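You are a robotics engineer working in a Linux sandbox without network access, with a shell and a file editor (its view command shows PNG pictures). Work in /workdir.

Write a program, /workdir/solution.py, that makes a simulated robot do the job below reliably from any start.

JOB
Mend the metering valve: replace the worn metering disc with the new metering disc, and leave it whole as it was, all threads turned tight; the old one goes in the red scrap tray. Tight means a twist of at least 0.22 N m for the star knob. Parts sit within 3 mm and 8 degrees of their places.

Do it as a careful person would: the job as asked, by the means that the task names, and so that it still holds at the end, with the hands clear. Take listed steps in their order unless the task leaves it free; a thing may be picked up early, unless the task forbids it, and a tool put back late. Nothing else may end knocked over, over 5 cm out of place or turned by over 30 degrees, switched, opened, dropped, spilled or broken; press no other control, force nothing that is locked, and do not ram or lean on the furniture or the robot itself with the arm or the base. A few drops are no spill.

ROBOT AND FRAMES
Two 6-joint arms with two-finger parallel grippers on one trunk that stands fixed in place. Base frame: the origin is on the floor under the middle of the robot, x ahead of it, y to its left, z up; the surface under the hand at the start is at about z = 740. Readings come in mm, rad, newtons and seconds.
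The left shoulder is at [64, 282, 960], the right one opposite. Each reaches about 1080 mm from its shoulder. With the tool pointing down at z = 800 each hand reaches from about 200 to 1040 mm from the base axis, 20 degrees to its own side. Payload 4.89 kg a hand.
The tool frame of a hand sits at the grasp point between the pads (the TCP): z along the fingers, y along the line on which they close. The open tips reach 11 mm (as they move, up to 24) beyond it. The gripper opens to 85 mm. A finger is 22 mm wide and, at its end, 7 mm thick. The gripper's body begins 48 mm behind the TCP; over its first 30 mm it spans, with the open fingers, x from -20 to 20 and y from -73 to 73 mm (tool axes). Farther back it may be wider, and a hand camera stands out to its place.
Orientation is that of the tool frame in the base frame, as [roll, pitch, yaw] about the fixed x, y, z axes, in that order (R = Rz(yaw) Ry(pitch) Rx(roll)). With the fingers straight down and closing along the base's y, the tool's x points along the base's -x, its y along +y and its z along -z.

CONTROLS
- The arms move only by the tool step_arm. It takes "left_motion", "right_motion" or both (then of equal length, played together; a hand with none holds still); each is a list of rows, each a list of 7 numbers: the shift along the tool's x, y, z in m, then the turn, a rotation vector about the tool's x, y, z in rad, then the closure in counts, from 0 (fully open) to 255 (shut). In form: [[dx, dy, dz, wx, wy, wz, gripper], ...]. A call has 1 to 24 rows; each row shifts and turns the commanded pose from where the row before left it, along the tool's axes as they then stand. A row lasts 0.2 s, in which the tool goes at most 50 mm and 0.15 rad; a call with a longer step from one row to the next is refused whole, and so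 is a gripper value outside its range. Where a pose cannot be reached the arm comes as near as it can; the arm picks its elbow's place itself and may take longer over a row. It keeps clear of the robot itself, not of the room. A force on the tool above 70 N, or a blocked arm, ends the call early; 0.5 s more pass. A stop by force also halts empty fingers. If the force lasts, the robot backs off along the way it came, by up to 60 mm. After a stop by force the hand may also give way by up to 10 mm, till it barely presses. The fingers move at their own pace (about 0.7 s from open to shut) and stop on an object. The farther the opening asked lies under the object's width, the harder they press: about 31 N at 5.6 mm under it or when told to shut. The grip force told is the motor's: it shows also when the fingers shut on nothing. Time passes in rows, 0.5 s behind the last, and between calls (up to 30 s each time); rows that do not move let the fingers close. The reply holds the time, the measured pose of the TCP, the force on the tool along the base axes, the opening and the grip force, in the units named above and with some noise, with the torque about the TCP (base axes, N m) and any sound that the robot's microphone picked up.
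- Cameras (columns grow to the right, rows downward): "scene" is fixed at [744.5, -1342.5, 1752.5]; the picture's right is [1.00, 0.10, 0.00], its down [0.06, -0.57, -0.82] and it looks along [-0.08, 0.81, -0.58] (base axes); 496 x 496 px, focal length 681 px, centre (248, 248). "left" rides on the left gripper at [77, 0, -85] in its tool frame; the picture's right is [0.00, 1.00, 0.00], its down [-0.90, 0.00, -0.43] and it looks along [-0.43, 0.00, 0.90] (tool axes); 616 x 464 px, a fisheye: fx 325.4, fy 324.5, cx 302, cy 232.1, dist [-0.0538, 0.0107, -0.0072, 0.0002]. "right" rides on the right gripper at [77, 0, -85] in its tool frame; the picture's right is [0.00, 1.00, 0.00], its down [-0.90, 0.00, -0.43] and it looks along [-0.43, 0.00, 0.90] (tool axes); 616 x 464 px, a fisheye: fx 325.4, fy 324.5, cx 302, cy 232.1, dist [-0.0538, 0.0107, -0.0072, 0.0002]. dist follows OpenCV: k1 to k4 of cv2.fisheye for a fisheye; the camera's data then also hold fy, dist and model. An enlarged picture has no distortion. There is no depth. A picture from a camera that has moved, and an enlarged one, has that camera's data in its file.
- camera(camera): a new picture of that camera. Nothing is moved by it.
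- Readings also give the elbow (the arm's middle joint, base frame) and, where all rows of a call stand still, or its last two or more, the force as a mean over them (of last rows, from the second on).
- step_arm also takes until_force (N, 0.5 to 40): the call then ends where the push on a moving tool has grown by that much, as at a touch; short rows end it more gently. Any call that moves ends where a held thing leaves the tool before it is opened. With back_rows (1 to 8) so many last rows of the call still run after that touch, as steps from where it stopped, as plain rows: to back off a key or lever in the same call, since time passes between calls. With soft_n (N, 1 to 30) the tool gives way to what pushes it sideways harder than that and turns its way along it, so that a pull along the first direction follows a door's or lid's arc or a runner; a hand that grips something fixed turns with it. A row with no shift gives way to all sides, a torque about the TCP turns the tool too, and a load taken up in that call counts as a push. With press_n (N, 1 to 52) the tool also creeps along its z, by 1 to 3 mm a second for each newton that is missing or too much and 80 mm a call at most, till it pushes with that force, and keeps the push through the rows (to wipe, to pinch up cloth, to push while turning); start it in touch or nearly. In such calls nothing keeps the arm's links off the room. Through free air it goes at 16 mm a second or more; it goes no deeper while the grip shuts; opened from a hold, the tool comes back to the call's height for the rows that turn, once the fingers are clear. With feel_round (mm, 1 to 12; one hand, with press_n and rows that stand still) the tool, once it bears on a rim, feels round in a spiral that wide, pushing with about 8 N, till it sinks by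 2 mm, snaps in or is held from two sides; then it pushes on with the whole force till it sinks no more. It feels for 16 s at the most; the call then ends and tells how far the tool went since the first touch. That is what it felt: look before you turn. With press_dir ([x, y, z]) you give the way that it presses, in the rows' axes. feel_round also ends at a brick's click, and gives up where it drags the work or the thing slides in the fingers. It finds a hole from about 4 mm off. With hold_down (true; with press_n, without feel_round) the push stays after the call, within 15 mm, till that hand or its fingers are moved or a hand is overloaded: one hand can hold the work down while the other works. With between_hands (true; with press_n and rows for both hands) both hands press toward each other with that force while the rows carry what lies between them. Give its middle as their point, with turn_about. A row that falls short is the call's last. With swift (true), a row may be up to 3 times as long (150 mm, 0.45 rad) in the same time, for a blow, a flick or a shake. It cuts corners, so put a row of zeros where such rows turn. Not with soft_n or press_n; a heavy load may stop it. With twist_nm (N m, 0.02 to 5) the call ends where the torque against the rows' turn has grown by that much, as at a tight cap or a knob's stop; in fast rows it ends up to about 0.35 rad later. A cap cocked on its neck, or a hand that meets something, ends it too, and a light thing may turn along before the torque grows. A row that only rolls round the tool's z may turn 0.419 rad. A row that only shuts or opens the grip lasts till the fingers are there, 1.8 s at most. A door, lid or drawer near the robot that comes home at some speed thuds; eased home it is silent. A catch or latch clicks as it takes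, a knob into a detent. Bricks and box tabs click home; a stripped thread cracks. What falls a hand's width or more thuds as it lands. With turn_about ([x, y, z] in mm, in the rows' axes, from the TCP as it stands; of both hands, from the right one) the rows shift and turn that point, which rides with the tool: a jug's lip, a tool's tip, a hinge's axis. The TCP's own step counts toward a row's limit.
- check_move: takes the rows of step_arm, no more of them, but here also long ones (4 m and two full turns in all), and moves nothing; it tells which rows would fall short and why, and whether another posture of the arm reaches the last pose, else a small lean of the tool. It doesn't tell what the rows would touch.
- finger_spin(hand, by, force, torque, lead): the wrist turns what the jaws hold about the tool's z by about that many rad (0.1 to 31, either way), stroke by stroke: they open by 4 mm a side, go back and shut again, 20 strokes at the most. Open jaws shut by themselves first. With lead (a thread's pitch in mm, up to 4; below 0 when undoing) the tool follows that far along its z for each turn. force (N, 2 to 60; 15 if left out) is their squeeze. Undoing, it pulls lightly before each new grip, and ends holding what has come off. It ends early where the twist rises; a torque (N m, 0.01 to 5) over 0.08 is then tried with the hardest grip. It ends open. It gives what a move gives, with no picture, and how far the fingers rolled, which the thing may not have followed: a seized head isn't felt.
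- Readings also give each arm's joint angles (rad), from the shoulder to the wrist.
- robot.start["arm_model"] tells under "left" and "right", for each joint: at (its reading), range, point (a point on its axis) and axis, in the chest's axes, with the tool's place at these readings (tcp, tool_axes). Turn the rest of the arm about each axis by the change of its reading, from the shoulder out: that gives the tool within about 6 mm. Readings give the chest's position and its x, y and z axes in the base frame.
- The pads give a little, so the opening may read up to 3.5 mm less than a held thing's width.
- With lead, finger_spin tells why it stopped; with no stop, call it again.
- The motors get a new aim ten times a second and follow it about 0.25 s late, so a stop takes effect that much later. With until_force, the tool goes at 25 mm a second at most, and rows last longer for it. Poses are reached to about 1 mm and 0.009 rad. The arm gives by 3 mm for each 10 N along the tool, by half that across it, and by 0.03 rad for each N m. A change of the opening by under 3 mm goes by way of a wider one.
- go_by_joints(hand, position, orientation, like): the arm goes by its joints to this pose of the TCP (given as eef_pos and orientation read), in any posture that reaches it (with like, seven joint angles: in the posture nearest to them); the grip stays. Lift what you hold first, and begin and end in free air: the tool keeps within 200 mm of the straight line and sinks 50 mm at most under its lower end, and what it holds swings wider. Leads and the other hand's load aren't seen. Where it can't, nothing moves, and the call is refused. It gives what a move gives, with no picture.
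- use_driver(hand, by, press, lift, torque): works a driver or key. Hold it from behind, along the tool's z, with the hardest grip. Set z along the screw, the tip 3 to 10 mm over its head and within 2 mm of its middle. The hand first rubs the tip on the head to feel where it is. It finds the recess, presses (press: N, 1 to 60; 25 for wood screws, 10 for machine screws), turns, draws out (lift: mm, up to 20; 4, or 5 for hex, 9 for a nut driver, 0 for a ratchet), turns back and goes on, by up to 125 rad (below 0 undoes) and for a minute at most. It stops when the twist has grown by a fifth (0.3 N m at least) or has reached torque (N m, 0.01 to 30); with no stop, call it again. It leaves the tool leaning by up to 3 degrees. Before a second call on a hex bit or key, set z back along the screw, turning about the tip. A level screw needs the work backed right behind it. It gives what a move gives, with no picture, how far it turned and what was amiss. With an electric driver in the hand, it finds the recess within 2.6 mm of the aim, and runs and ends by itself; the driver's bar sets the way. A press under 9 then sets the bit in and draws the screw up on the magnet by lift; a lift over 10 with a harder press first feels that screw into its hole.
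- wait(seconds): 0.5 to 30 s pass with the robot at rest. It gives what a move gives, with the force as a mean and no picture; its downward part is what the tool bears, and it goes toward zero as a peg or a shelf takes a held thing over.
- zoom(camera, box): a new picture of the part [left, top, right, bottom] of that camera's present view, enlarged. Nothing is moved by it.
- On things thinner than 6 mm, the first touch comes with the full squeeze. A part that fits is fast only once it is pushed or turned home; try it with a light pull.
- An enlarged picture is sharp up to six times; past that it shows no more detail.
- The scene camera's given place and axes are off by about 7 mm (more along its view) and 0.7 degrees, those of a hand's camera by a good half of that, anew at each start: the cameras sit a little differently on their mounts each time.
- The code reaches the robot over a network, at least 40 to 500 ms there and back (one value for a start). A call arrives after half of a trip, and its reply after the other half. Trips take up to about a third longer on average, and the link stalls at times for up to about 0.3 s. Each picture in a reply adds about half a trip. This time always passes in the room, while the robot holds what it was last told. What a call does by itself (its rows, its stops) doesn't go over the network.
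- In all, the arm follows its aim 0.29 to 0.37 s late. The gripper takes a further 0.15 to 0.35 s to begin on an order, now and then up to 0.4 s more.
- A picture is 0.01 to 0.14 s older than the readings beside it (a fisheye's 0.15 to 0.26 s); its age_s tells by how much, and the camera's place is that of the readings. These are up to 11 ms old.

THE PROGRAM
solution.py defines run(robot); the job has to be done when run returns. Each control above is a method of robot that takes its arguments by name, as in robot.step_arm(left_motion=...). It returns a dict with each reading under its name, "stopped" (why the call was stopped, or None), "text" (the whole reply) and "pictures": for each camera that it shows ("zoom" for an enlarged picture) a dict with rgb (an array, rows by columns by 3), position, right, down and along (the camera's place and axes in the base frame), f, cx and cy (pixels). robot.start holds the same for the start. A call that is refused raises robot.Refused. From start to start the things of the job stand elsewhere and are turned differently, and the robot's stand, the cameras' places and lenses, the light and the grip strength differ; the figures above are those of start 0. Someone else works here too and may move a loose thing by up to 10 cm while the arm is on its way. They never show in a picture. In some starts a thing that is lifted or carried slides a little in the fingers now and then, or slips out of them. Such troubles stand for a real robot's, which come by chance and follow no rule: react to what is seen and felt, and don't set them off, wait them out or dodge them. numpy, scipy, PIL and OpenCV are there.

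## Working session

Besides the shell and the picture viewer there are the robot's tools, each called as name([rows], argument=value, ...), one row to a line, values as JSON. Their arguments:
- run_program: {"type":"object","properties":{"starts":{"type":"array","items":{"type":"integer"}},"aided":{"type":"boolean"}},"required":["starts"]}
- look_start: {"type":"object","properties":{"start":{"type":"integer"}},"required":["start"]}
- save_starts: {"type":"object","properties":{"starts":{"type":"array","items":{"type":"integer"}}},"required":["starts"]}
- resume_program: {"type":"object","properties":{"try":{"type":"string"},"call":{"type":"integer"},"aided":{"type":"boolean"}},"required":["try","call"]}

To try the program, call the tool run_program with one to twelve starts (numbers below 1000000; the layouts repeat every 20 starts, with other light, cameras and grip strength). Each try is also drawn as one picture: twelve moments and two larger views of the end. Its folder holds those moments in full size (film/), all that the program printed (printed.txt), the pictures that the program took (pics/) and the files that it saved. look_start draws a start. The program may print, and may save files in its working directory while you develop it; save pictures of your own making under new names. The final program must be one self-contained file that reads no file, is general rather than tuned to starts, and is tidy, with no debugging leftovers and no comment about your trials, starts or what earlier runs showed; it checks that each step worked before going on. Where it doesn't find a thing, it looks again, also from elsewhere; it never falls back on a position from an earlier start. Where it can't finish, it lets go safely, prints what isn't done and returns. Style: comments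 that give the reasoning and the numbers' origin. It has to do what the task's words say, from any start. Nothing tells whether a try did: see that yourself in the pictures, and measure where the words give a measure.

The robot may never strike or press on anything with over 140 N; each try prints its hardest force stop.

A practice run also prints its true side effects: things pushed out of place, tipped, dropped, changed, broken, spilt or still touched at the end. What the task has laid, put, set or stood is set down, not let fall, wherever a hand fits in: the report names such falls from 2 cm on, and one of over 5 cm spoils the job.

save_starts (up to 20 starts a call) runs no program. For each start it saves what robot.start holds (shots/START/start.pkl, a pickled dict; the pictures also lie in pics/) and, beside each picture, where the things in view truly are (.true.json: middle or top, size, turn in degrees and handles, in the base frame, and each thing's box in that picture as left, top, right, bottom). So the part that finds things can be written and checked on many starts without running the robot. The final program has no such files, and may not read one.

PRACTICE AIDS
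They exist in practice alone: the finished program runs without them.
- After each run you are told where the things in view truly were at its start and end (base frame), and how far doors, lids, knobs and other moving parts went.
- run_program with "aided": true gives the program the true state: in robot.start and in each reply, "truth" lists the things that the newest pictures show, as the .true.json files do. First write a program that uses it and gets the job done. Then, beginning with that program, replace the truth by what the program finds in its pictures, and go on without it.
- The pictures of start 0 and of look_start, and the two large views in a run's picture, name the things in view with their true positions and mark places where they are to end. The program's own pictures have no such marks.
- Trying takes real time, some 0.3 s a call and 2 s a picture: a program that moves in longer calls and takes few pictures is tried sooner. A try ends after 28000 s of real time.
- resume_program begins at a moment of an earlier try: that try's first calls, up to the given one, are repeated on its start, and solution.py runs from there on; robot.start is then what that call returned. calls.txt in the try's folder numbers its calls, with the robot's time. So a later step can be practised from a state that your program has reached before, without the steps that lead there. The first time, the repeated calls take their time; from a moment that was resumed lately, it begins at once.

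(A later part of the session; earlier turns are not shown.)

```bash
cd /workdir && sed -n 1,330p dev/p4_job.py
```

```text
# ------------------------------------------------------------------------------------------ job

TABLE = 740        # the table's height as the task gives it; the calibration measures it
HIGH = 350         # over the table: clear of all that stands on it (the leaflet has 265)
MARGIN = 15        # kept from all things on the way
CARRY = 38         # a carried part's height over the table: it clears a 32 mm disc
SPARE_WIDTH = 14   # the fingers open this much wider than a part
APPROACH = 45      # the straight last stretch to a grip
STROKE = 150 * DEG  # the wrist's roll either way; it has 170, and 300 in all suits a hexagon
SNUG = 0.13        # N m: the knob has met its seat; while it runs it takes 0.04
TIGHT = 0.4        # N m: well over the 0.22 asked for, far under what an M8 thread bears
ATTEMPTS = 12

# Overviews: the point aimed at (in the valve's frame), the hand's yaw and its lean.
STATIONS = [((100, 0, 50), 0, 0.2), ((0, 140, 50), 0.8, -0.1), ((0, -140, 50), -0.8, -0.1),
            ((-120, 0, 50), 0, -0.3)]

# A way to do something: the pose to travel to, the pose to go on to by feel, the grip to open for.
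Option = namedtuple('Option', 'goal end grip', defaults=(None, None))

# Where a grip's centre may lie on the pads: off their middle line, and behind their tips.
# Leaning fingers reach a low part only with a corner.
BITES = [(0, 10), (0, 7), (0, 4), (0, 2), (8, 7), (-8, 7), (8, 4), (-8, 4)]

# Turns of the hand to try, if the yaw that is wished for won't do.
ASIDE = np.array([0, 0.45, -0.45, 0.9, -0.9, 1.35, -1.35, 1.9, -1.9, 2.5, -2.5])


class Bench:
    """What is known of the table, and how a hand gets about over it and looks at it."""

    def __init__(self, robot):
        self.hand, self.spare = Hand(robot, 'left'), Hand(robot, 'right')
        self.scene = {}       # thing -> pose, for all that is known and not in the hand
        self.last_seen = {}   # thing -> where on the table to look for it first
        self.overview = None

    @property
    def valve(self):
        return self.scene[VALVE]

    @property
    def table(self):
        return self.valve[2, 3] if self.scene else TABLE

    @property
    def heading(self):
        return yaw_of(self.valve)

    def foot_of(self, thing, frame):
        return np.append(placed(frame, thing.middle)[:2], self.table)

    def height_on_stud(self, frame):
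        """How high a part sits on the stud; None if it is not on it."""
        x, y, z = placed(inv(self.valve), frame[:3, 3])
        return z if np.hypot(x, y) < 5 and z < STUD_TOP and tilt_of(frame) < 20 * DEG else None

    # Getting about.

    def route(self, goal):
        """The straight way to goal, lifted over whatever is in it."""
        hand = self.hand

        def is_free(tool):
            if hand.hold:
                skin = placed(tool @ hand.hold.pose, hand.hold.part.skin)
                if skin[:, 2].min() < self.table + CARRY or clearance(self.scene, skin) < MARGIN:
                    return False
            return hand.clearance(self.scene, tool, max(hand.opening, hand.asked_opening)) > MARGIN

        stations = hand.line_to(goal)
        lifts = [next((lift for lift in range(0, HIGH, 8) if is_free(raised(tool, lift))), HIGH)
                 for tool in stations]
        # Each station rises as far as its neighbours do, so the legs between them are free too.
        return [*map(raised, stations, ndimage.maximum_filter1d(lifts, 3)), goal]

    def go(self, options, purpose):
        """Travel to the first option that is in reach, and give it."""
        hand = self.hand
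        for option in itertools.islice(options, 100):
            path = self.route(option.goal)
            if hand.reaches(path + ([] if option.end is None else [option.end])):
                if option.grip:
                    hand.asked_opening = option.grip.width + SPARE_WIDTH
                hand.follow(path)
                if norm(hand.pose[:3, 3] - option.goal[:3, 3]) > 6:
                    raise OutOfReach(f'the arm fell short of the place to {purpose}')
                return option
        raise OutOfReach(f'the {hand.side} arm has no clear way to {purpose}')

    def rise(self, hand):
        hand.follow([raised(hand.pose, max(0, self.table + HIGH - hand.pose[2, 3]))])

    def rest(self, hand):
        """Beside the shoulder, out of the other arm's way."""
        self.rise(hand)
        hand.follow(hand.line_to(fingers_down((400, 550 * hand.outward, self.table + HIGH), 0)))

    def face(self, target, distance, yaws, lean=0.0, sights=None, others=None):
        """Aim the camera at target from one of the yaws, so that others hide few of the sights.
        Where the arm lacks room or reach, it leans or backs away."""
        hand = self.hand

        def options():
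            choices = grid(range(len(yaws)), (0, 0.25, -0.25, 0.5), (0, 70, 140), (0, 0.4, 0.8))
            for rank, tip, back, hidden in choices[np.argsort(abs(choices) @ [0.2, 1.5, 0.006, 5])]:
                tool = hand.aimed_at(target, distance + back, yaws[int(rank)], lean + tip)
                eye = (tool @ hand.camera)[:3, 3]
                if sights is not None and in_sight(others, sights, eye).mean() < 0.8 - hidden:
                    continue
                if hand.clearance(self.scene, tool, OPEN) > MARGIN + 5:
                    yield Option(tool)

        self.go(options(), 'look')

    # Looking.

    def survey(self):
        """Find the valve, choose the arm for it, and find all else that is in the way."""
        valve = self.find_valve()
        self.scene = {VALVE: valve, **{part: raised(valve, part.seat) for part in (COVER, KNOB)}}
        # The arm that comes in from the valve's front has the leaflet behind its work.
        self.hand, self.spare = sorted((self.hand, self.spare), key=lambda hand: abs(
            wrapped(hand.bearing(valve[:3, 3]) - self.heading)))
        self.rest(self.spare)
        self.rise(self.hand)
        for station in STATIONS:
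            if LEAFLET not in self.scene:
                self.overlook(*station)
        self.calibrate()
        self.scene[WORN] = raised(self.valve, WORN.seat)
        for thing in (TRAY, NEW):
            self.scene[thing] = self.search(thing)

    def find_valve(self):
        """Look from where the hands are, then from farther in and out."""
        for lookout in (None, (520, 170), (380, 330), (650, 380)):
            fits = []
            for hand in (self.hand, self.spare):
                if lookout:
                    self.rise(hand)
                    place = (lookout[0], lookout[1] * hand.outward, TABLE + HIGH + 30)
                    hand.follow(hand.line_to(fingers_down(place, -0.5 * hand.outward)))
                below = np.append(hand.pose[:2, 3], TABLE)
                for spot in likely_spots(CLOSED_VALVE, hand.look(), below, {})[:2]:
                    view = hand.look(spot + UP * 30, 150)
                    fits.append(fit_standing(CLOSED_VALVE, spot, [view], {}, 56, LEVEL))
            if fits and best(fits).score > SEEN:
                return standing(best(fits).pose[:3, 3], yaw_of(best(fits).pose))
        raise Unfinished('the valve is nowhere to be seen')

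    def calibrate(self):
        """Measure the valve's pose and the hand camera's offset from four sides."""
        hand, rough = self.hand, self.valve
        mounted = {part: frame for part, frame in without(self.scene, VALVE).items()
                   if self.height_on_stud(frame) is not None}
        target, views, fits = rough[:3, 3] + UP * 50, [], []
        # The first four suffice; the others stand in for any that fails.
        for yaw, lean, distance in [(0, -0.4, 300), (1.4, 0.15, 200), (-1.4, 0.15, 200), (0, 0, 200),
                                    (0.9, -0.2, 240), (-0.9, -0.2, 240), (0.4, 0.2, 240)]:
            self.face(target, distance, self.heading + yaw + ASIDE[:5] / 2, lean)
            view = hand.look(target, 100)
            fit = fit_valve(rough, view, mounted)
            if fit.score > SEEN:
                views.append(view)
                fits.append(fit.pose)
            if len(fits) >= 4:
                mount, valve, error = calibration(views, fits)
                if error < 1.5:  # pixels; good fits leave half of one
                    hand.mount = mount
                    for thing in (VALVE, *mounted):
                        self.scene[thing] = valve @ inv(rough) @ self.scene[thing]
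                    return
        raise Unfinished('the views of the valve do not agree')

    def overlook(self, aim, yaw, lean):
        """Take an overview from high up, and note where the leaflet stands."""
        self.face(placed(self.valve, aim), 400, self.heading + yaw + ASIDE, lean)
        self.overview = self.hand.look()
        fit = fit_leaflet(self.overview, without(self.scene, LEAFLET))
        if fit.score > SEEN:
            self.scene[LEAFLET] = fit.pose
        return self.overview

    def search(self, thing):
        """Find a thing whose place isn't known. The hand stays high and only enlarges."""
        centre, fits = self.valve[:3, 3], []
        for station in STATIONS:
            view = self.overlook(*station)
            spots = sorted(likely_spots(thing, view, centre, self.scene),
                           key=lambda spot: -fit_standing(thing, spot, [view], self.scene).score)
            trials = [(spot, 32) for spot in spots[:3]]
            if thing in self.last_seen:
                # On the valve a part makes no patch of its own, so that place is tried anyway.
                trials = [*trials[:1], (self.last_seen[thing], 52), *trials[1:], (centre, 80)]
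            for spot, reach in trials:
                close = self.hand.look(spot + UP * 20, thing.radius + reach + 10)
                fits.append(fit_loose(thing, spot, [close], self.scene, reach))
                if fits[-1].score > pass_mark(thing):
                    return fits[-1].pose
        if fits and best(fits).score > SEEN:
            return best(fits).pose  # a close look will tell
        raise Unfinished(f'the {thing.name} is nowhere to be seen')

    def find(self, thing):
        """Measure a thing's pose from close by and from two sides."""
        hand = self.hand
        if thing not in self.scene:
            self.scene[thing] = self.search(thing)
        guess, others = self.scene[thing], without(self.scene, thing)
        target, sights = placed(guess, thing.middle), placed(guess, thing.skin[::10])
        sights = sights[sights[:, 2] >= target[2]]
        yaws, views = self.heading - 0.45 + ASIDE, []
        for _ in range(2):
            self.face(target, 190 + thing.radius, yaws, 0, sights, others)
            views.append(hand.look(target, thing.radius + 30))
            yaws = swing_and_yaw(hand.pose)[1] + ASIDE[3:]
        fit = fit_loose(thing, self.foot_of(thing, guess), views, others)
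        if fit.score < pass_mark(thing):
            self.lose(thing)
        self.scene[thing] = fit.pose
        return fit.pose

    def lose(self, thing):
        self.last_seen[thing] = self.foot_of(thing, self.scene.pop(thing))
        raise Mishap(f'the {thing.name} is no longer where it was')

    def free_spots(self, part):
        """Places near the valve to lay a part aside, as (cost, place), cheapest first."""
        view, spots, room = self.overview, [], part.radius + 25
        for distance in (120, 145, 170, 195):
            for local in ring(distance, 0, count=24)[:, :3]:
                spot = placed(self.valve, local)
                if gaps(self.scene, spot[None] + UP * 10)[0] < room:
                    continue
                # Bare table shows no edges: neither things nor its own rim.
                radius = view.picture['f'] * room / norm(spot - view.camera[:3, 3])
                clutter = (norm(view.edges - view.pixels(spot), axis=1) < radius).sum() / 30
                unseen = 1 - view.shows(spot + ring(room, 1)[:, :3], self.scene).mean()
                crowding = 1 - gaps(without(self.scene, VALVE), spot[None] + UP * 10)[0] / 100
                # A knob that falls on the valve rolls far, so it is kept on the side that faces
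                # away from the table's edge. The others go where the arm has most room.
                side = -local[0] / 60 if part is KNOB else abs(local[0]) / 200
                spots.append((clutter + 2 * unseen + 3 * crowding + distance / 100 + side, spot))
        return sorted(spots, key=lambda spot: spot[0])[:12]


class Job(Bench):
    """The handling of the parts."""

    def __init__(self, robot):
        super().__init__(robot)
        self.tight = False
        self.steps = [
            ('take the star knob off', KNOB, self.lies_aside, self.lay_aside),
            ('take the cover off', COVER, self.lies_aside, self.lay_aside),
            ('put the worn disc in the scrap tray', WORN, self.lies_in_tray, self.discard),
            ('put the new disc in', NEW, self.is_seated, self.put_on_stud),
            ('put the cover on', COVER, self.is_seated, self.put_on_stud),
            ('turn the star knob tight', KNOB, self.is_fast, self.fasten)]

    def work(self):
        self.survey()
        while self.steps:
            self.bring(*self.steps[0][1:])
            self.steps.pop(0)

    def bring(self, part, has_arrived, put):
        mishap, fell = None, False
        for _ in range(ATTEMPTS):
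            try:
                self.get_clear()
                if isinstance(mishap, OutOfReach):
                    self.change_hands()
                mishap = None
                # A part that fell into its final place is still set down there properly.
                if has_arrived(part, self.find(part)) and not (fell and put != self.lay_aside):
                    return
                self.grip(part)
                put()
                fell = False
            except Mishap as error:
                print(f'{str(error).capitalize()}; trying again.')
                mishap = error
                if isinstance(error, Slip):
                    self.last_seen[part] = np.append(self.hand.pose[:2, 3], self.table)
                    fell = True
        raise Unfinished(f'{ATTEMPTS} attempts did not bring the {part.name} to its place')

    def get_clear(self):
        """After a mishap: set down what is still held, and back away."""
        hand = self.hand
        if hand.hold and self.height_on_stud(hand.load[hand.hold.part]) is None:
            try:
                self.lay_aside()
            except Slip:
                raise
            except Mishap:
                hand.feel(-UP * HIGH, 4)  # onto whatever is below
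        if hand.asked_opening < OPEN:
            self.let_go()

    def change_hands(self):
        self.rest(self.hand)
        self.hand, self.spare = self.spare, self.hand
        self.overlook(*STATIONS[0])
        self.calibrate()

    # Whether a part has arrived.

    def lies_aside(self, part, frame):
        gap = gaps(without(self.scene, part), placed(frame, part.skin)).min()
        return tilt_of(frame) < 5 * DEG and frame[2, 3] < self.table + 4 and gap > 20

    def lies_in_tray(self, part, frame):
        skin = placed(inv(self.find(TRAY)) @ frame, part.skin)
        return (abs(skin[:, :2]) < TRAY_INSIDE + 2).all() and skin[:, 2].min() < TRAY_FLOOR + 4

    def is_seated(self, part, frame):
        """Well within the task's 3 mm and 8 degrees. The knob may end at any angle."""
        height = self.height_on_stud(frame)
        askew = part is not KNOB and abs(wrapped(yaw_of(frame) - self.heading, part.period))
        return (height is not None and abs(height - part.seat) < 2.3
                and max(askew, tilt_of(frame)) < 5 * DEG)

    def is_fast(self, part, frame):
        return self.tight and self.is_seated(part, frame)
```

```bash
cd /workdir && sed -n 330,610p dev/p4_job.py; cat dev/hooks.py dev/drops.py
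```

```text
    # Gripping and letting go.

    def grasps(self, part, frame):
        """The clear ways to grip the part, best first."""
        choices = []
        for grip in part.grips:
            for spin, lean in grid(np.arange(0, TURN - 1e-6, grip.step), span(np.pi, 10 * DEG)):
                tool = frame @ pose(grip.centre) @ fingers_down((0, 0, 0), spin, lean)
                if tilt_of(tool @ FLIP) < 62 * DEG:
                    swing, yaw = swing_and_yaw(tool)
                    # A fallen part is gripped half way to its axis, so that the wrist can right
                    # it, and so that it then hangs from the fingers. Spin 0 has the pads on the
                    # knob's flats and beside the cover's port.
                    ahead = placed(inv(tool) @ frame, part.middle)[2]
                    cost = (norm(swing) ** 2 + max(0, abs(lean + 10 * DEG) - 25 * DEG) ** 2
                            + 0.1 * abs(lean) + 0.1 * max(0, -ahead - 10)
                            + 0.6 * (grip is not part.grips[0])
                            + 0.3 * abs(wrapped(spin, part.period)).clip(0, 1)
                            + 0.08 * abs(wrapped(yaw - self.heading)))
                    for aside, depth in BITES:
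                        choices.append((cost + 0.015 * (10 - depth) + 0.025 * abs(aside), tool,
                                        grip, (aside, 0, depth - tip_reach(grip.width))))
        for _, tool, grip, bite in sorted(choices, key=lambda choice: choice[0]):
            tool = tool @ pose(bite)
            before = tool @ pose((0, 0, -APPROACH))
            if all(self.hand.clearance({**self.scene, part: frame}, at, grip.width + extra) > 1.4
                   for at, extra in ((tool, SPARE_WIDTH), (tool, 6), (before, SPARE_WIDTH))):
                yield Option(before, tool, grip)

    def grip(self, part):
        hand, frame = self.hand, self.scene[part]
        if self.height_on_stud(frame) is not None and part is KNOB:
            frame = standing([*self.valve[:2, 3], frame[2, 3]], yaw_of(frame))
        elif tilt_of(frame) < 4 * DEG:  # no more than the fit's own error
            frame = standing(frame[:3, 3], yaw_of(frame))
        _, tool, grip = self.go(self.grasps(part, frame), f'grip the {part.name}')
        # A last look: the part may have been moved while the arm was on its way.
        view = hand.look(placed(frame, part.middle), part.radius + 15)
        fit = best_fit(part, [frame], [view], without(self.scene, part), FREE / 10)
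        if fit.score < SEEN or norm(fit.pose[:3, 3] - frame[:3, 3]) > 4:
            self.lose(part)
        if hand.follow([tool], 4, until_force=6):
            raise Mishap(f'the fingers met something on their way to the {part.name}')
        if norm(hand.pose[:3, 3] - tool[:3, 3]) > 6:
            raise OutOfReach(f'the arm fell short of the {part.name}')
        hand.shut()
        if not -5 < hand.opening - grip.width < 3:  # the pads give by up to 3.5 mm
            raise Mishap(f'the fingers did not close on the {part.name}')
        hand.hold = Hold(part, inv(hand.pose) @ frame, grip)
        del self.scene[part]

    def let_go(self):
        """Open a little, back out, and rise till the fingers can open wide over the stud."""
        hand = self.hand
        self.scene.update(hand.load)
        hand.hold = None
        if hand.asked_opening == 0 and hand.opening > 3:
            hand.asked_opening = hand.opening + SPARE_WIDTH
        back = hand.pose @ pose((0, 0, -APPROACH))
        hand.follow([back, raised(back, max(0, self.table + STUD_TOP + 30 - back[2, 3]))], 15)
        hand.asked_opening = OPEN

    def lift(self):
        """Straight up: off the stud, or clear of what the part lay on."""
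        hand, part = self.hand, self.hand.hold.part
        way = 15
        if self.height_on_stud(hand.load[part]) is not None:
            if part is KNOB:
                self.unscrew()
            way = STUD_TOP + MARGIN + 1 - self.height_on_stud(hand.load[part])
        if hand.feel(UP * way, 15, 4):
            raise Mishap(f'the {part.name} is caught')

    # Setting down.

    def hover(self, spots):
        """Carry the part over one of the spots, as upright as the wrist can hold it there.
        Gives the tool's pose for the part at rest."""
        hand = self.hand
        part, held, _ = hand.hold

        def options():
            choices, yaw = [], swing_and_yaw(hand.pose)[1]
            for lean, turn in grid(span(70 * DEG, 5 * DEG), ASIDE):
                tool = fingers_down((0, 0, 0), yaw + turn, lean)
                frame = tool @ held
                lowest = [*placed(frame, part.middle)[:2], placed(frame, part.skin)[:, 2].min()]
                # Past 100 degrees it would fall on its back again. It is then laid flat, but
                # turned, so that the next grip can come from another side.
                tilt = min(tilt_of(frame), 100 * DEG)
                cost = 12 * tilt + 2 * abs(lean) + 0.5 * abs(turn - 1.5 * (tilt == 100 * DEG))
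                choices += [(cost + extra, pose(spot - lowest) @ tool) for extra, spot in spots]
            for _, tool in sorted(choices, key=lambda choice: choice[0]):
                if hand.clearance(self.scene, tool, hand.opening + SPARE_WIDTH) > 0.5:
                    yield Option(raised(tool, CARRY + 2), tool)

        return self.go(options(), f'set the {part.name} down').end

    def set_down(self, tool):
        """Lower by feel. A part that has slid in the fingers touches up to 14 mm early."""
        hand = self.hand
        touched = hand.feel(UP * (tool[2, 3] - 8 - hand.pose[2, 3]), 3)
        if not touched or hand.pose[2, 3] > tool[2, 3] + 14:
            self.rise_by(CARRY)
            self.overview = hand.look()  # so that another place is chosen
            raise Mishap(f'the {hand.hold.part.name} did not meet the ground where it should')
        self.let_go()

    def rise_by(self, way):
        self.hand.follow([raised(self.hand.pose, way)], 8)

    def lay_aside(self):
        self.lift()
        self.set_down(self.hover(self.free_spots(self.hand.hold.part)))

    def discard(self):
        hand = self.hand
        if not hand.holds_straight():
            return self.lay_aside()  # and take it anew from there
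        self.lift()
        for _ in range(3):
            tray = self.scene[TRAY]
            tool = self.hover([(0, placed(tray, (0, 0, TRAY_FLOOR)))])
            # The tray is loose too: see that it is still below, else follow it.
            views, others = [hand.look()], {**without(self.scene, TRAY), **hand.load}
            fit = fit_standing(TRAY, tray[:3, 3], views, others)
            if fit.score < SEEN:
                fit = fit_standing(TRAY, tray[:3, 3], views, others, 112)
            if fit.score < SEEN:
                break
            self.scene[TRAY] = fit.pose
            if norm(fit.pose[:2, 3] - tray[:2, 3]) < 8:
                return self.set_down(tool)
        self.lose(TRAY)

    # Work at the stud.

    def put_on_stud(self):
        hand, part = self.hand, self.hand.hold.part

        def tool_at(height, spin):
            return raised(self.valve, height) @ pose(turn=UP * spin) @ inv(hand.hold.pose)

        if not hand.holds_straight():
            return self.lay_aside()  # and take it anew from there
        self.lift()
        above, depth = STUD_TOP + MARGIN + 1, THREAD_START if part is KNOB else part.seat
        turns = sorted(np.arange(0, TURN - 1e-6, part.period), key=lambda spin: abs(
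            wrapped(swing_and_yaw(tool_at(above, spin))[1] - self.heading)))
        self.go((Option(tool_at(above, spin), tool_at(depth, spin)) for spin in turns),
                f'put the {part.name} on')
        spin = part.period * round(wrapped(yaw_of(hand.load[part]) - self.heading) / part.period)
        for _ in range(3):
            self.measure_hold()
            if not hand.holds_straight():
                break
            # Joints that turn back miss by a millimetre; a second step the same way takes it up.
            for height in (STUD_TOP + 10, STUD_TOP + 4):
                hand.follow([tool_at(height, spin)], 4)
            if self.slide_down(depth):
                return self.let_go()
            self.rise_by(self.table + above - hand.load[part][2, 3])
        raise Mishap(f'the {part.name} does not go down the stud')

    def measure_hold(self):
        """See how the part sits in the fingers now."""
        hand, part = self.hand, self.hand.hold.part
        view = hand.look(placed(hand.load[part], part.middle), part.radius + 12)
        fit = fit_held(part, hand.load[part], hand.pose, view, self.scene)
        if fit.score < SEEN:
            raise Mishap(f'the {part.name} cannot be made out in the fingers')
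        hand.hold = hand.hold._replace(pose=inv(hand.pose) @ fit.pose)

    def slide_down(self, depth):
        """Lower the part by feel, giving way sideways where it rubs; True once at that depth."""
        hand, part = self.hand, self.hand.hold.part

        def way_left():
            return hand.load[part][2, 3] - self.table - depth

        weight = hand.force
        for _ in range(5):
            touched = hand.feel(-UP * (way_left() + 4), 5)
            if way_left() < 3:
                return touched
            hand.pause()
            push = hand.force - weight
            # The arm gives by 0.3 mm a newton along the tool, and by half that across it.
            hand.follow([pose(push * [0.2, 0.2, 0.3]) @ hand.pose])
        return False

    # The thread.

    def strokes(self, way):
        """Turn the knob on (way 1) or off (-1), following the thread's lead. After each stroke
        this gives the knob's height over its seat, and whether a rising twist ended it."""
        hand = self.hand
        level, height = hand.pose[2, 3], self.height_on_stud(hand.load[KNOB]) - KNOB.seat
        for _ in range(14):  # the six turns take eight
            if way * hand.roll > STROKE - KNOB.period:
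                self.regrip(-way * STROKE, level)
            start = hand.roll
            angle = way * STROKE - start
            # Quick rows overrun a stop by 20 degrees, so the last two turns go slowly.
            step = 0.15 if way > 0 and height < 3 else 0.4
            guard = {'twist_nm': SNUG} if way > 0 else {}
            stopped = hand.turn(angle, angle / TURN * PITCH, step, **guard)
            sunk = (hand.roll - start) / TURN * PITCH
            level, height = level - sunk, height - sunk
            yield height, stopped
        raise Mishap('the star knob does not follow its thread')

    def regrip(self, towards, level):
        """Open, roll the wrist back by whole sixths of a turn, and shut again at that level."""
        hand = self.hand
        hold, hand.hold = hand.hold, None
        hand.asked_opening = hold.grip.width + SPARE_WIDTH
        sixths = int((towards - hand.roll) / KNOB.period * 1.02)
        hand.turn(sixths * KNOB.period, hand.pose[2, 3] - level)
        hand.shut()
        hand.hold = hold

    def is_on_thread(self):
        """A light pull: a free knob comes along."""
        return self.hand.feel(UP * 5, 5, 1.3)

    def unscrew(self):
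        self.tight = False
        if self.is_on_thread():
            for height, _ in self.strokes(-1):
                if height > THREAD_START - KNOB.seat - 2 and not self.is_on_thread():
                    break

    def fasten(self):
        hand = self.hand
        if self.height_on_stud(hand.load[KNOB]) is None:
            return self.put_on_stud()  # the next round grips it square to the stud
        hand.feel(-UP * 4, 3, 1)
        for count, (height, stopped) in enumerate(self.strokes(1)):
            if stopped and self.nudge() > SNUG:  # else it was only a jolt
                # A knob that binds high up is not forced, but taken off and set on anew.
                return self.tighten() if height < 2.5 else self.put_on_stud()
            if count == 1 and not stopped and not self.is_on_thread():
                return self.put_on_stud()

    def nudge(self):
        """Turn on by 4 degrees and give the twist that it took. It has to be read at once:
        while the hand stands still, the pads creep and the twist fades."""
        if self.hand.roll > STROKE + 10 * DEG:
            self.regrip(0, self.hand.pose[2, 3])
        self.hand.turn(4 * DEG, 0)
        return self.hand.twist

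    def tighten(self):
        """On its seat the knob's twist grows by about 0.08 N m with each nudge. Pads that bear
        on its points slip off them first, so it may take many more than five."""
        twists = [self.hand.twist]
        while len(twists) < 2 or min(twists[-2:]) < TIGHT:
            if len(twists) > 20:
                raise Mishap('the star knob does not get tight')
            twists.append(self.nudge())
        self.tight = True
        self.let_go()


def run(robot):
    job = Job(robot)
    try:
        job.work()
        print('The new disc is in, the valve is closed and the worn disc is in the scrap tray.')
    except (Unfinished, Mishap, robot.Refused) as reason:
        print(f'Giving up: {reason}. Not done:', '; '.join(step[0] for step in job.steps))
    try:
        job.get_clear()
        job.rest(job.hand)
    except (Mishap, robot.Refused) as reason:
        print(f'The hand is not back at rest: {reason}')


# ---- development hooks (never in the final build) ----
import pickle as _pk, time as _tm, traceback as _tb, os as _os
_LOG = []; _REC = []; _T = {'t': 0, 'truth': {}, 'n': 0, 'v': 0}
_say = print; _CAP = 1300
def log(*a):
    s = ' '.join(str(x) for x in a)
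    with open('log.txt', 'a') as f: f.write(f"[{_T['n']:3d} {_T['t']:6.1f}] {s}\n")
def print(*a):
    log('PRINT', *a); _say(f"[{_T['n']}]", *a)
def _f(x, n=1): return str(np.round(np.asarray(x, float), n).tolist()).replace(' ', '')
def _p(F): return f"{_f(F[:3,3])} tilt {tilt_of(F)/DEG:.1f} yaw {yaw_of(F)/DEG:.1f}"
_NAMES = {'scrap tray': 'red scrap tray', 'leaflet': 'valve leaflet'}
def _truth(th):
    t = _T['truth'].get(_NAMES.get(th.name, th.name))
    return f" | true c {t.get('centre')} z {t.get('foot_top_z')} tilt {t.get('tilt')} yaw {t.get('yaw')}" if t else ''
class _Spy:
    def __init__(s, robot): s._r = robot; s.start = robot.start; s.Refused = robot.Refused; _REC.append(('start', None, s._pack(robot.start)))
    def _pack(s, r):
        r = dict(r)
        if r.get('pictures'):
            r['pictures'] = {k: {**p, 'rgb': cv2.imencode('.png', np.asarray(p['rgb']))[1]} for k, p in r['pictures'].items()}
        return r
    def __getattr__(s, name):
        def call(**k):
            if _T['t'] - _T.setdefault('t0', s.start['t']) > _CAP or _tm.time() - _T.setdefault('r0', _tm.time()) > 2.2 * _CAP: raise RuntimeError('dev cap')
            r = getattr(s._r, name)(**k); _T['n'] += 1; _T['t'] = r.get('t', _T['t']); _REC.append((name, k, s._pack(r)))
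            t = r.get('truth')
            if t:
                t = t.get('things', t) if isinstance(t, dict) else t
                _T['truth'].update({x['name']: x for x in t})
            if name == 'step_arm':
                side = 'left' if 'left_motion' in k else 'right'; rows = k[side + '_motion']
                g = {a: b for a, b in k.items() if 'motion' not in a}
                extra = [l for l in r['text'].split('\n') if l.startswith(('heard', 'stops so far'))]
                log(f"    {side[0]} {len(rows):2d}r c{rows[-1][6]} {g or ''} p{_f(r[side+'_eef_pos'])} q6 {r[side+'_joint angles'][-1]:.2f} w{r[side+'_grip_width']} f{_f(r.get(side+'_mean force', r[side+'_ft_force']))} tq{_f(r[side+'_wrist_torque'],2)}", (r['stopped'] or '')[:90], *extra)
            elif name == 'check_move' and 'fall short' in r['text']: log('    check:', r['text'][:170].replace('\n', ' '))
            return r
        return call
def _draw(view, th, fr, others):
    im = view.rgb.copy(); e = view.seen_edges(th.edges, fr, {**others, th: fr}); miss = view.match(e, fr)[1]
    for (u, v), m in zip(view.pixels(placed(fr, e[:, :3])), miss): cv2.circle(im, (int(u * 16), int(v * 16)), 20, (0, 255, 0) if m < 0.8 else (255, 0, 255), -1, cv2.LINE_AA, 4)
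    return im
def _wrap_fit(name, get):
    fn = globals()[name]
    def w(*a, **k):
        t0 = _tm.time(); _T['depth'] = _T.get('depth', 0) + 1
        try: fit = fn(*a, **k)
        finally: _T['depth'] -= 1
        th, views, others = get(*a)
        if _T['depth'] == 0 or name in ('fit_lying', 'fit_on_stud'):
            tag = ''
            if _T['depth'] == 0:
                _T['v'] += 1; tag = f"fit{_T['v']:03d}"; _os.makedirs('fits', exist_ok=True)
                cv2.imwrite(f'fits/{tag}.jpg', np.hstack([_draw(v, th, fit.pose, others) for v in views])[..., ::-1])
            log(' ' * _T['depth'], name, tag, th.name, f'{fit.score:.2f}', _p(fit.pose), f'mid {_f(placed(fit.pose, th.middle))}', f'{_tm.time()-t0:.1f}s', _truth(th))
        return fit
    globals()[name] = w
_wrap_fit('fit_loose', lambda th, foot, views, others, *a: (th, views, others))
_wrap_fit('fit_standing', lambda th, foot, views, others, *a: (th, views, others))
_wrap_fit('fit_lying', lambda th, foot, views, others, *a: (th, views, others))
_wrap_fit('fit_on_stud', lambda th, views, others: (th, views, others))
_wrap_fit('best_fit', lambda th, fr, views, others, *a: (th, views, others))
_wrap_fit('fit_held', lambda th, e, tool, view, others: (th, [view], others))
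_wrap_fit('fit_valve', lambda r, view, m: (VALVE, [view], m))
_wrap_fit('fit_leaflet', lambda view, o: (LEAFLET, [view], o))
def _wrap(cls, name, after=None):
    fn = getattr(cls, name)
    def w(self, *a, **k):
        log('>', name, *[x.name for x in a if isinstance(x, Thing)])
        r = fn(self, *a, **k)
        if after: log('<', name, after(self, r))
        return r
    setattr(cls, name, w)
for _n in ('survey', 'search', 'find', 'bring', 'get_clear', 'change_hands', 'let_go', 'lift', 'set_down', 'lay_aside', 'discard', 'put_on_stud', 'unscrew', 'fasten', 'tighten'):
    if hasattr(Job, _n): _wrap(Job, _n)
_h = lambda s, r: f"hold {_f(s.hand.hold.pose[:3,3])} axis {_f(s.hand.hold.pose[:3,2],3)} grip {s.hand.hold.grip.width} tool tilt {tilt_of(s.hand.pose@FLIP)/DEG:.0f}"
_wrap(Job, 'grip', _h); _wrap(Job, 'measure_hold', _h)
_wrap(Job, 'calibrate', lambda s, r: f"{s.hand.side} mount {_f(s.hand.mount[:3,3])} {_f(turn_of(s.hand.mount)/DEG,2)} valve {_p(s.valve)}")
_wrap(Job, 'slide_down', lambda s, r: f"{r} part at {_f(placed(inv(s.valve), s.hand.load[s.hand.hold.part][:3,3]))}")
_wrap(Job, 'nudge', lambda s, r: f'{r:.3f} w {s.hand.opening}')
_run = run
def run(robot):
    t0 = _tm.time()
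    try: _run(_Spy(robot))
    except Exception: log(_tb.format_exc()); _say(_tb.format_exc()[-900:])
    _pk.dump(_REC, open('rec.pkl', 'wb')); _say(f"calls {_T['n']} sim {_T['t']:.0f}s real {_tm.time()-t0:.0f}s")


# ---- forced drops and undo-twist test (dev only) ----
_CAP = 2100
_D = {'armed': False, 'first': True}
_bring = Job.bring
def _b(self, part, *a):
    _D['armed'] = True
    _D.setdefault('rng', np.random.default_rng(int(abs(self.hand.robot.start['left_eef_pos'][0]) * 1000 + abs(self.hand.robot.start['right_eef_pos'][1]) * 10)))
    return _bring(self, part, *a)
Job.bring = _b
_play = Hand.play
def _pl(self, rows, **guard):
    far = sum(norm(r[:3]) for r in rows) > 0.09
    if not (_D['armed'] and self.hold and far and not guard): return _play(self, rows, **guard)
    _D['armed'] = False; rows = rows[:MAX_ROWS]
    k = int(_D['rng'].integers(0, max(1, len(rows) - 4)))
    m = self.motion(rows); key = next(iter(m))
    for r in m[key][k:]: r[6] = round(255 * (1 - (self.opening + 12) / OPEN))
    log('FORCED DROP', self.hold.part.name, 'row', k, 'of', len(rows))
    self.read(self.robot.step_arm(**m)); self.told_opening = -1
    return _play(self, [STILL] * 3)
Hand.play = _pl
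def _undo(self):
    tw = []
    for _ in range(9):
        self.hand.turn(-3 * DEG, 0); tw.append(round(float(self.hand.twist), 2))
    print('undo twists', tw)
_unscrew = Job.unscrew
def _u(self):
    return _unscrew(self)
Job.unscrew = _u
_work = Job.work
def _w(self):
    _work(self); self.grip(KNOB); _undo(self); self.let_go()
```

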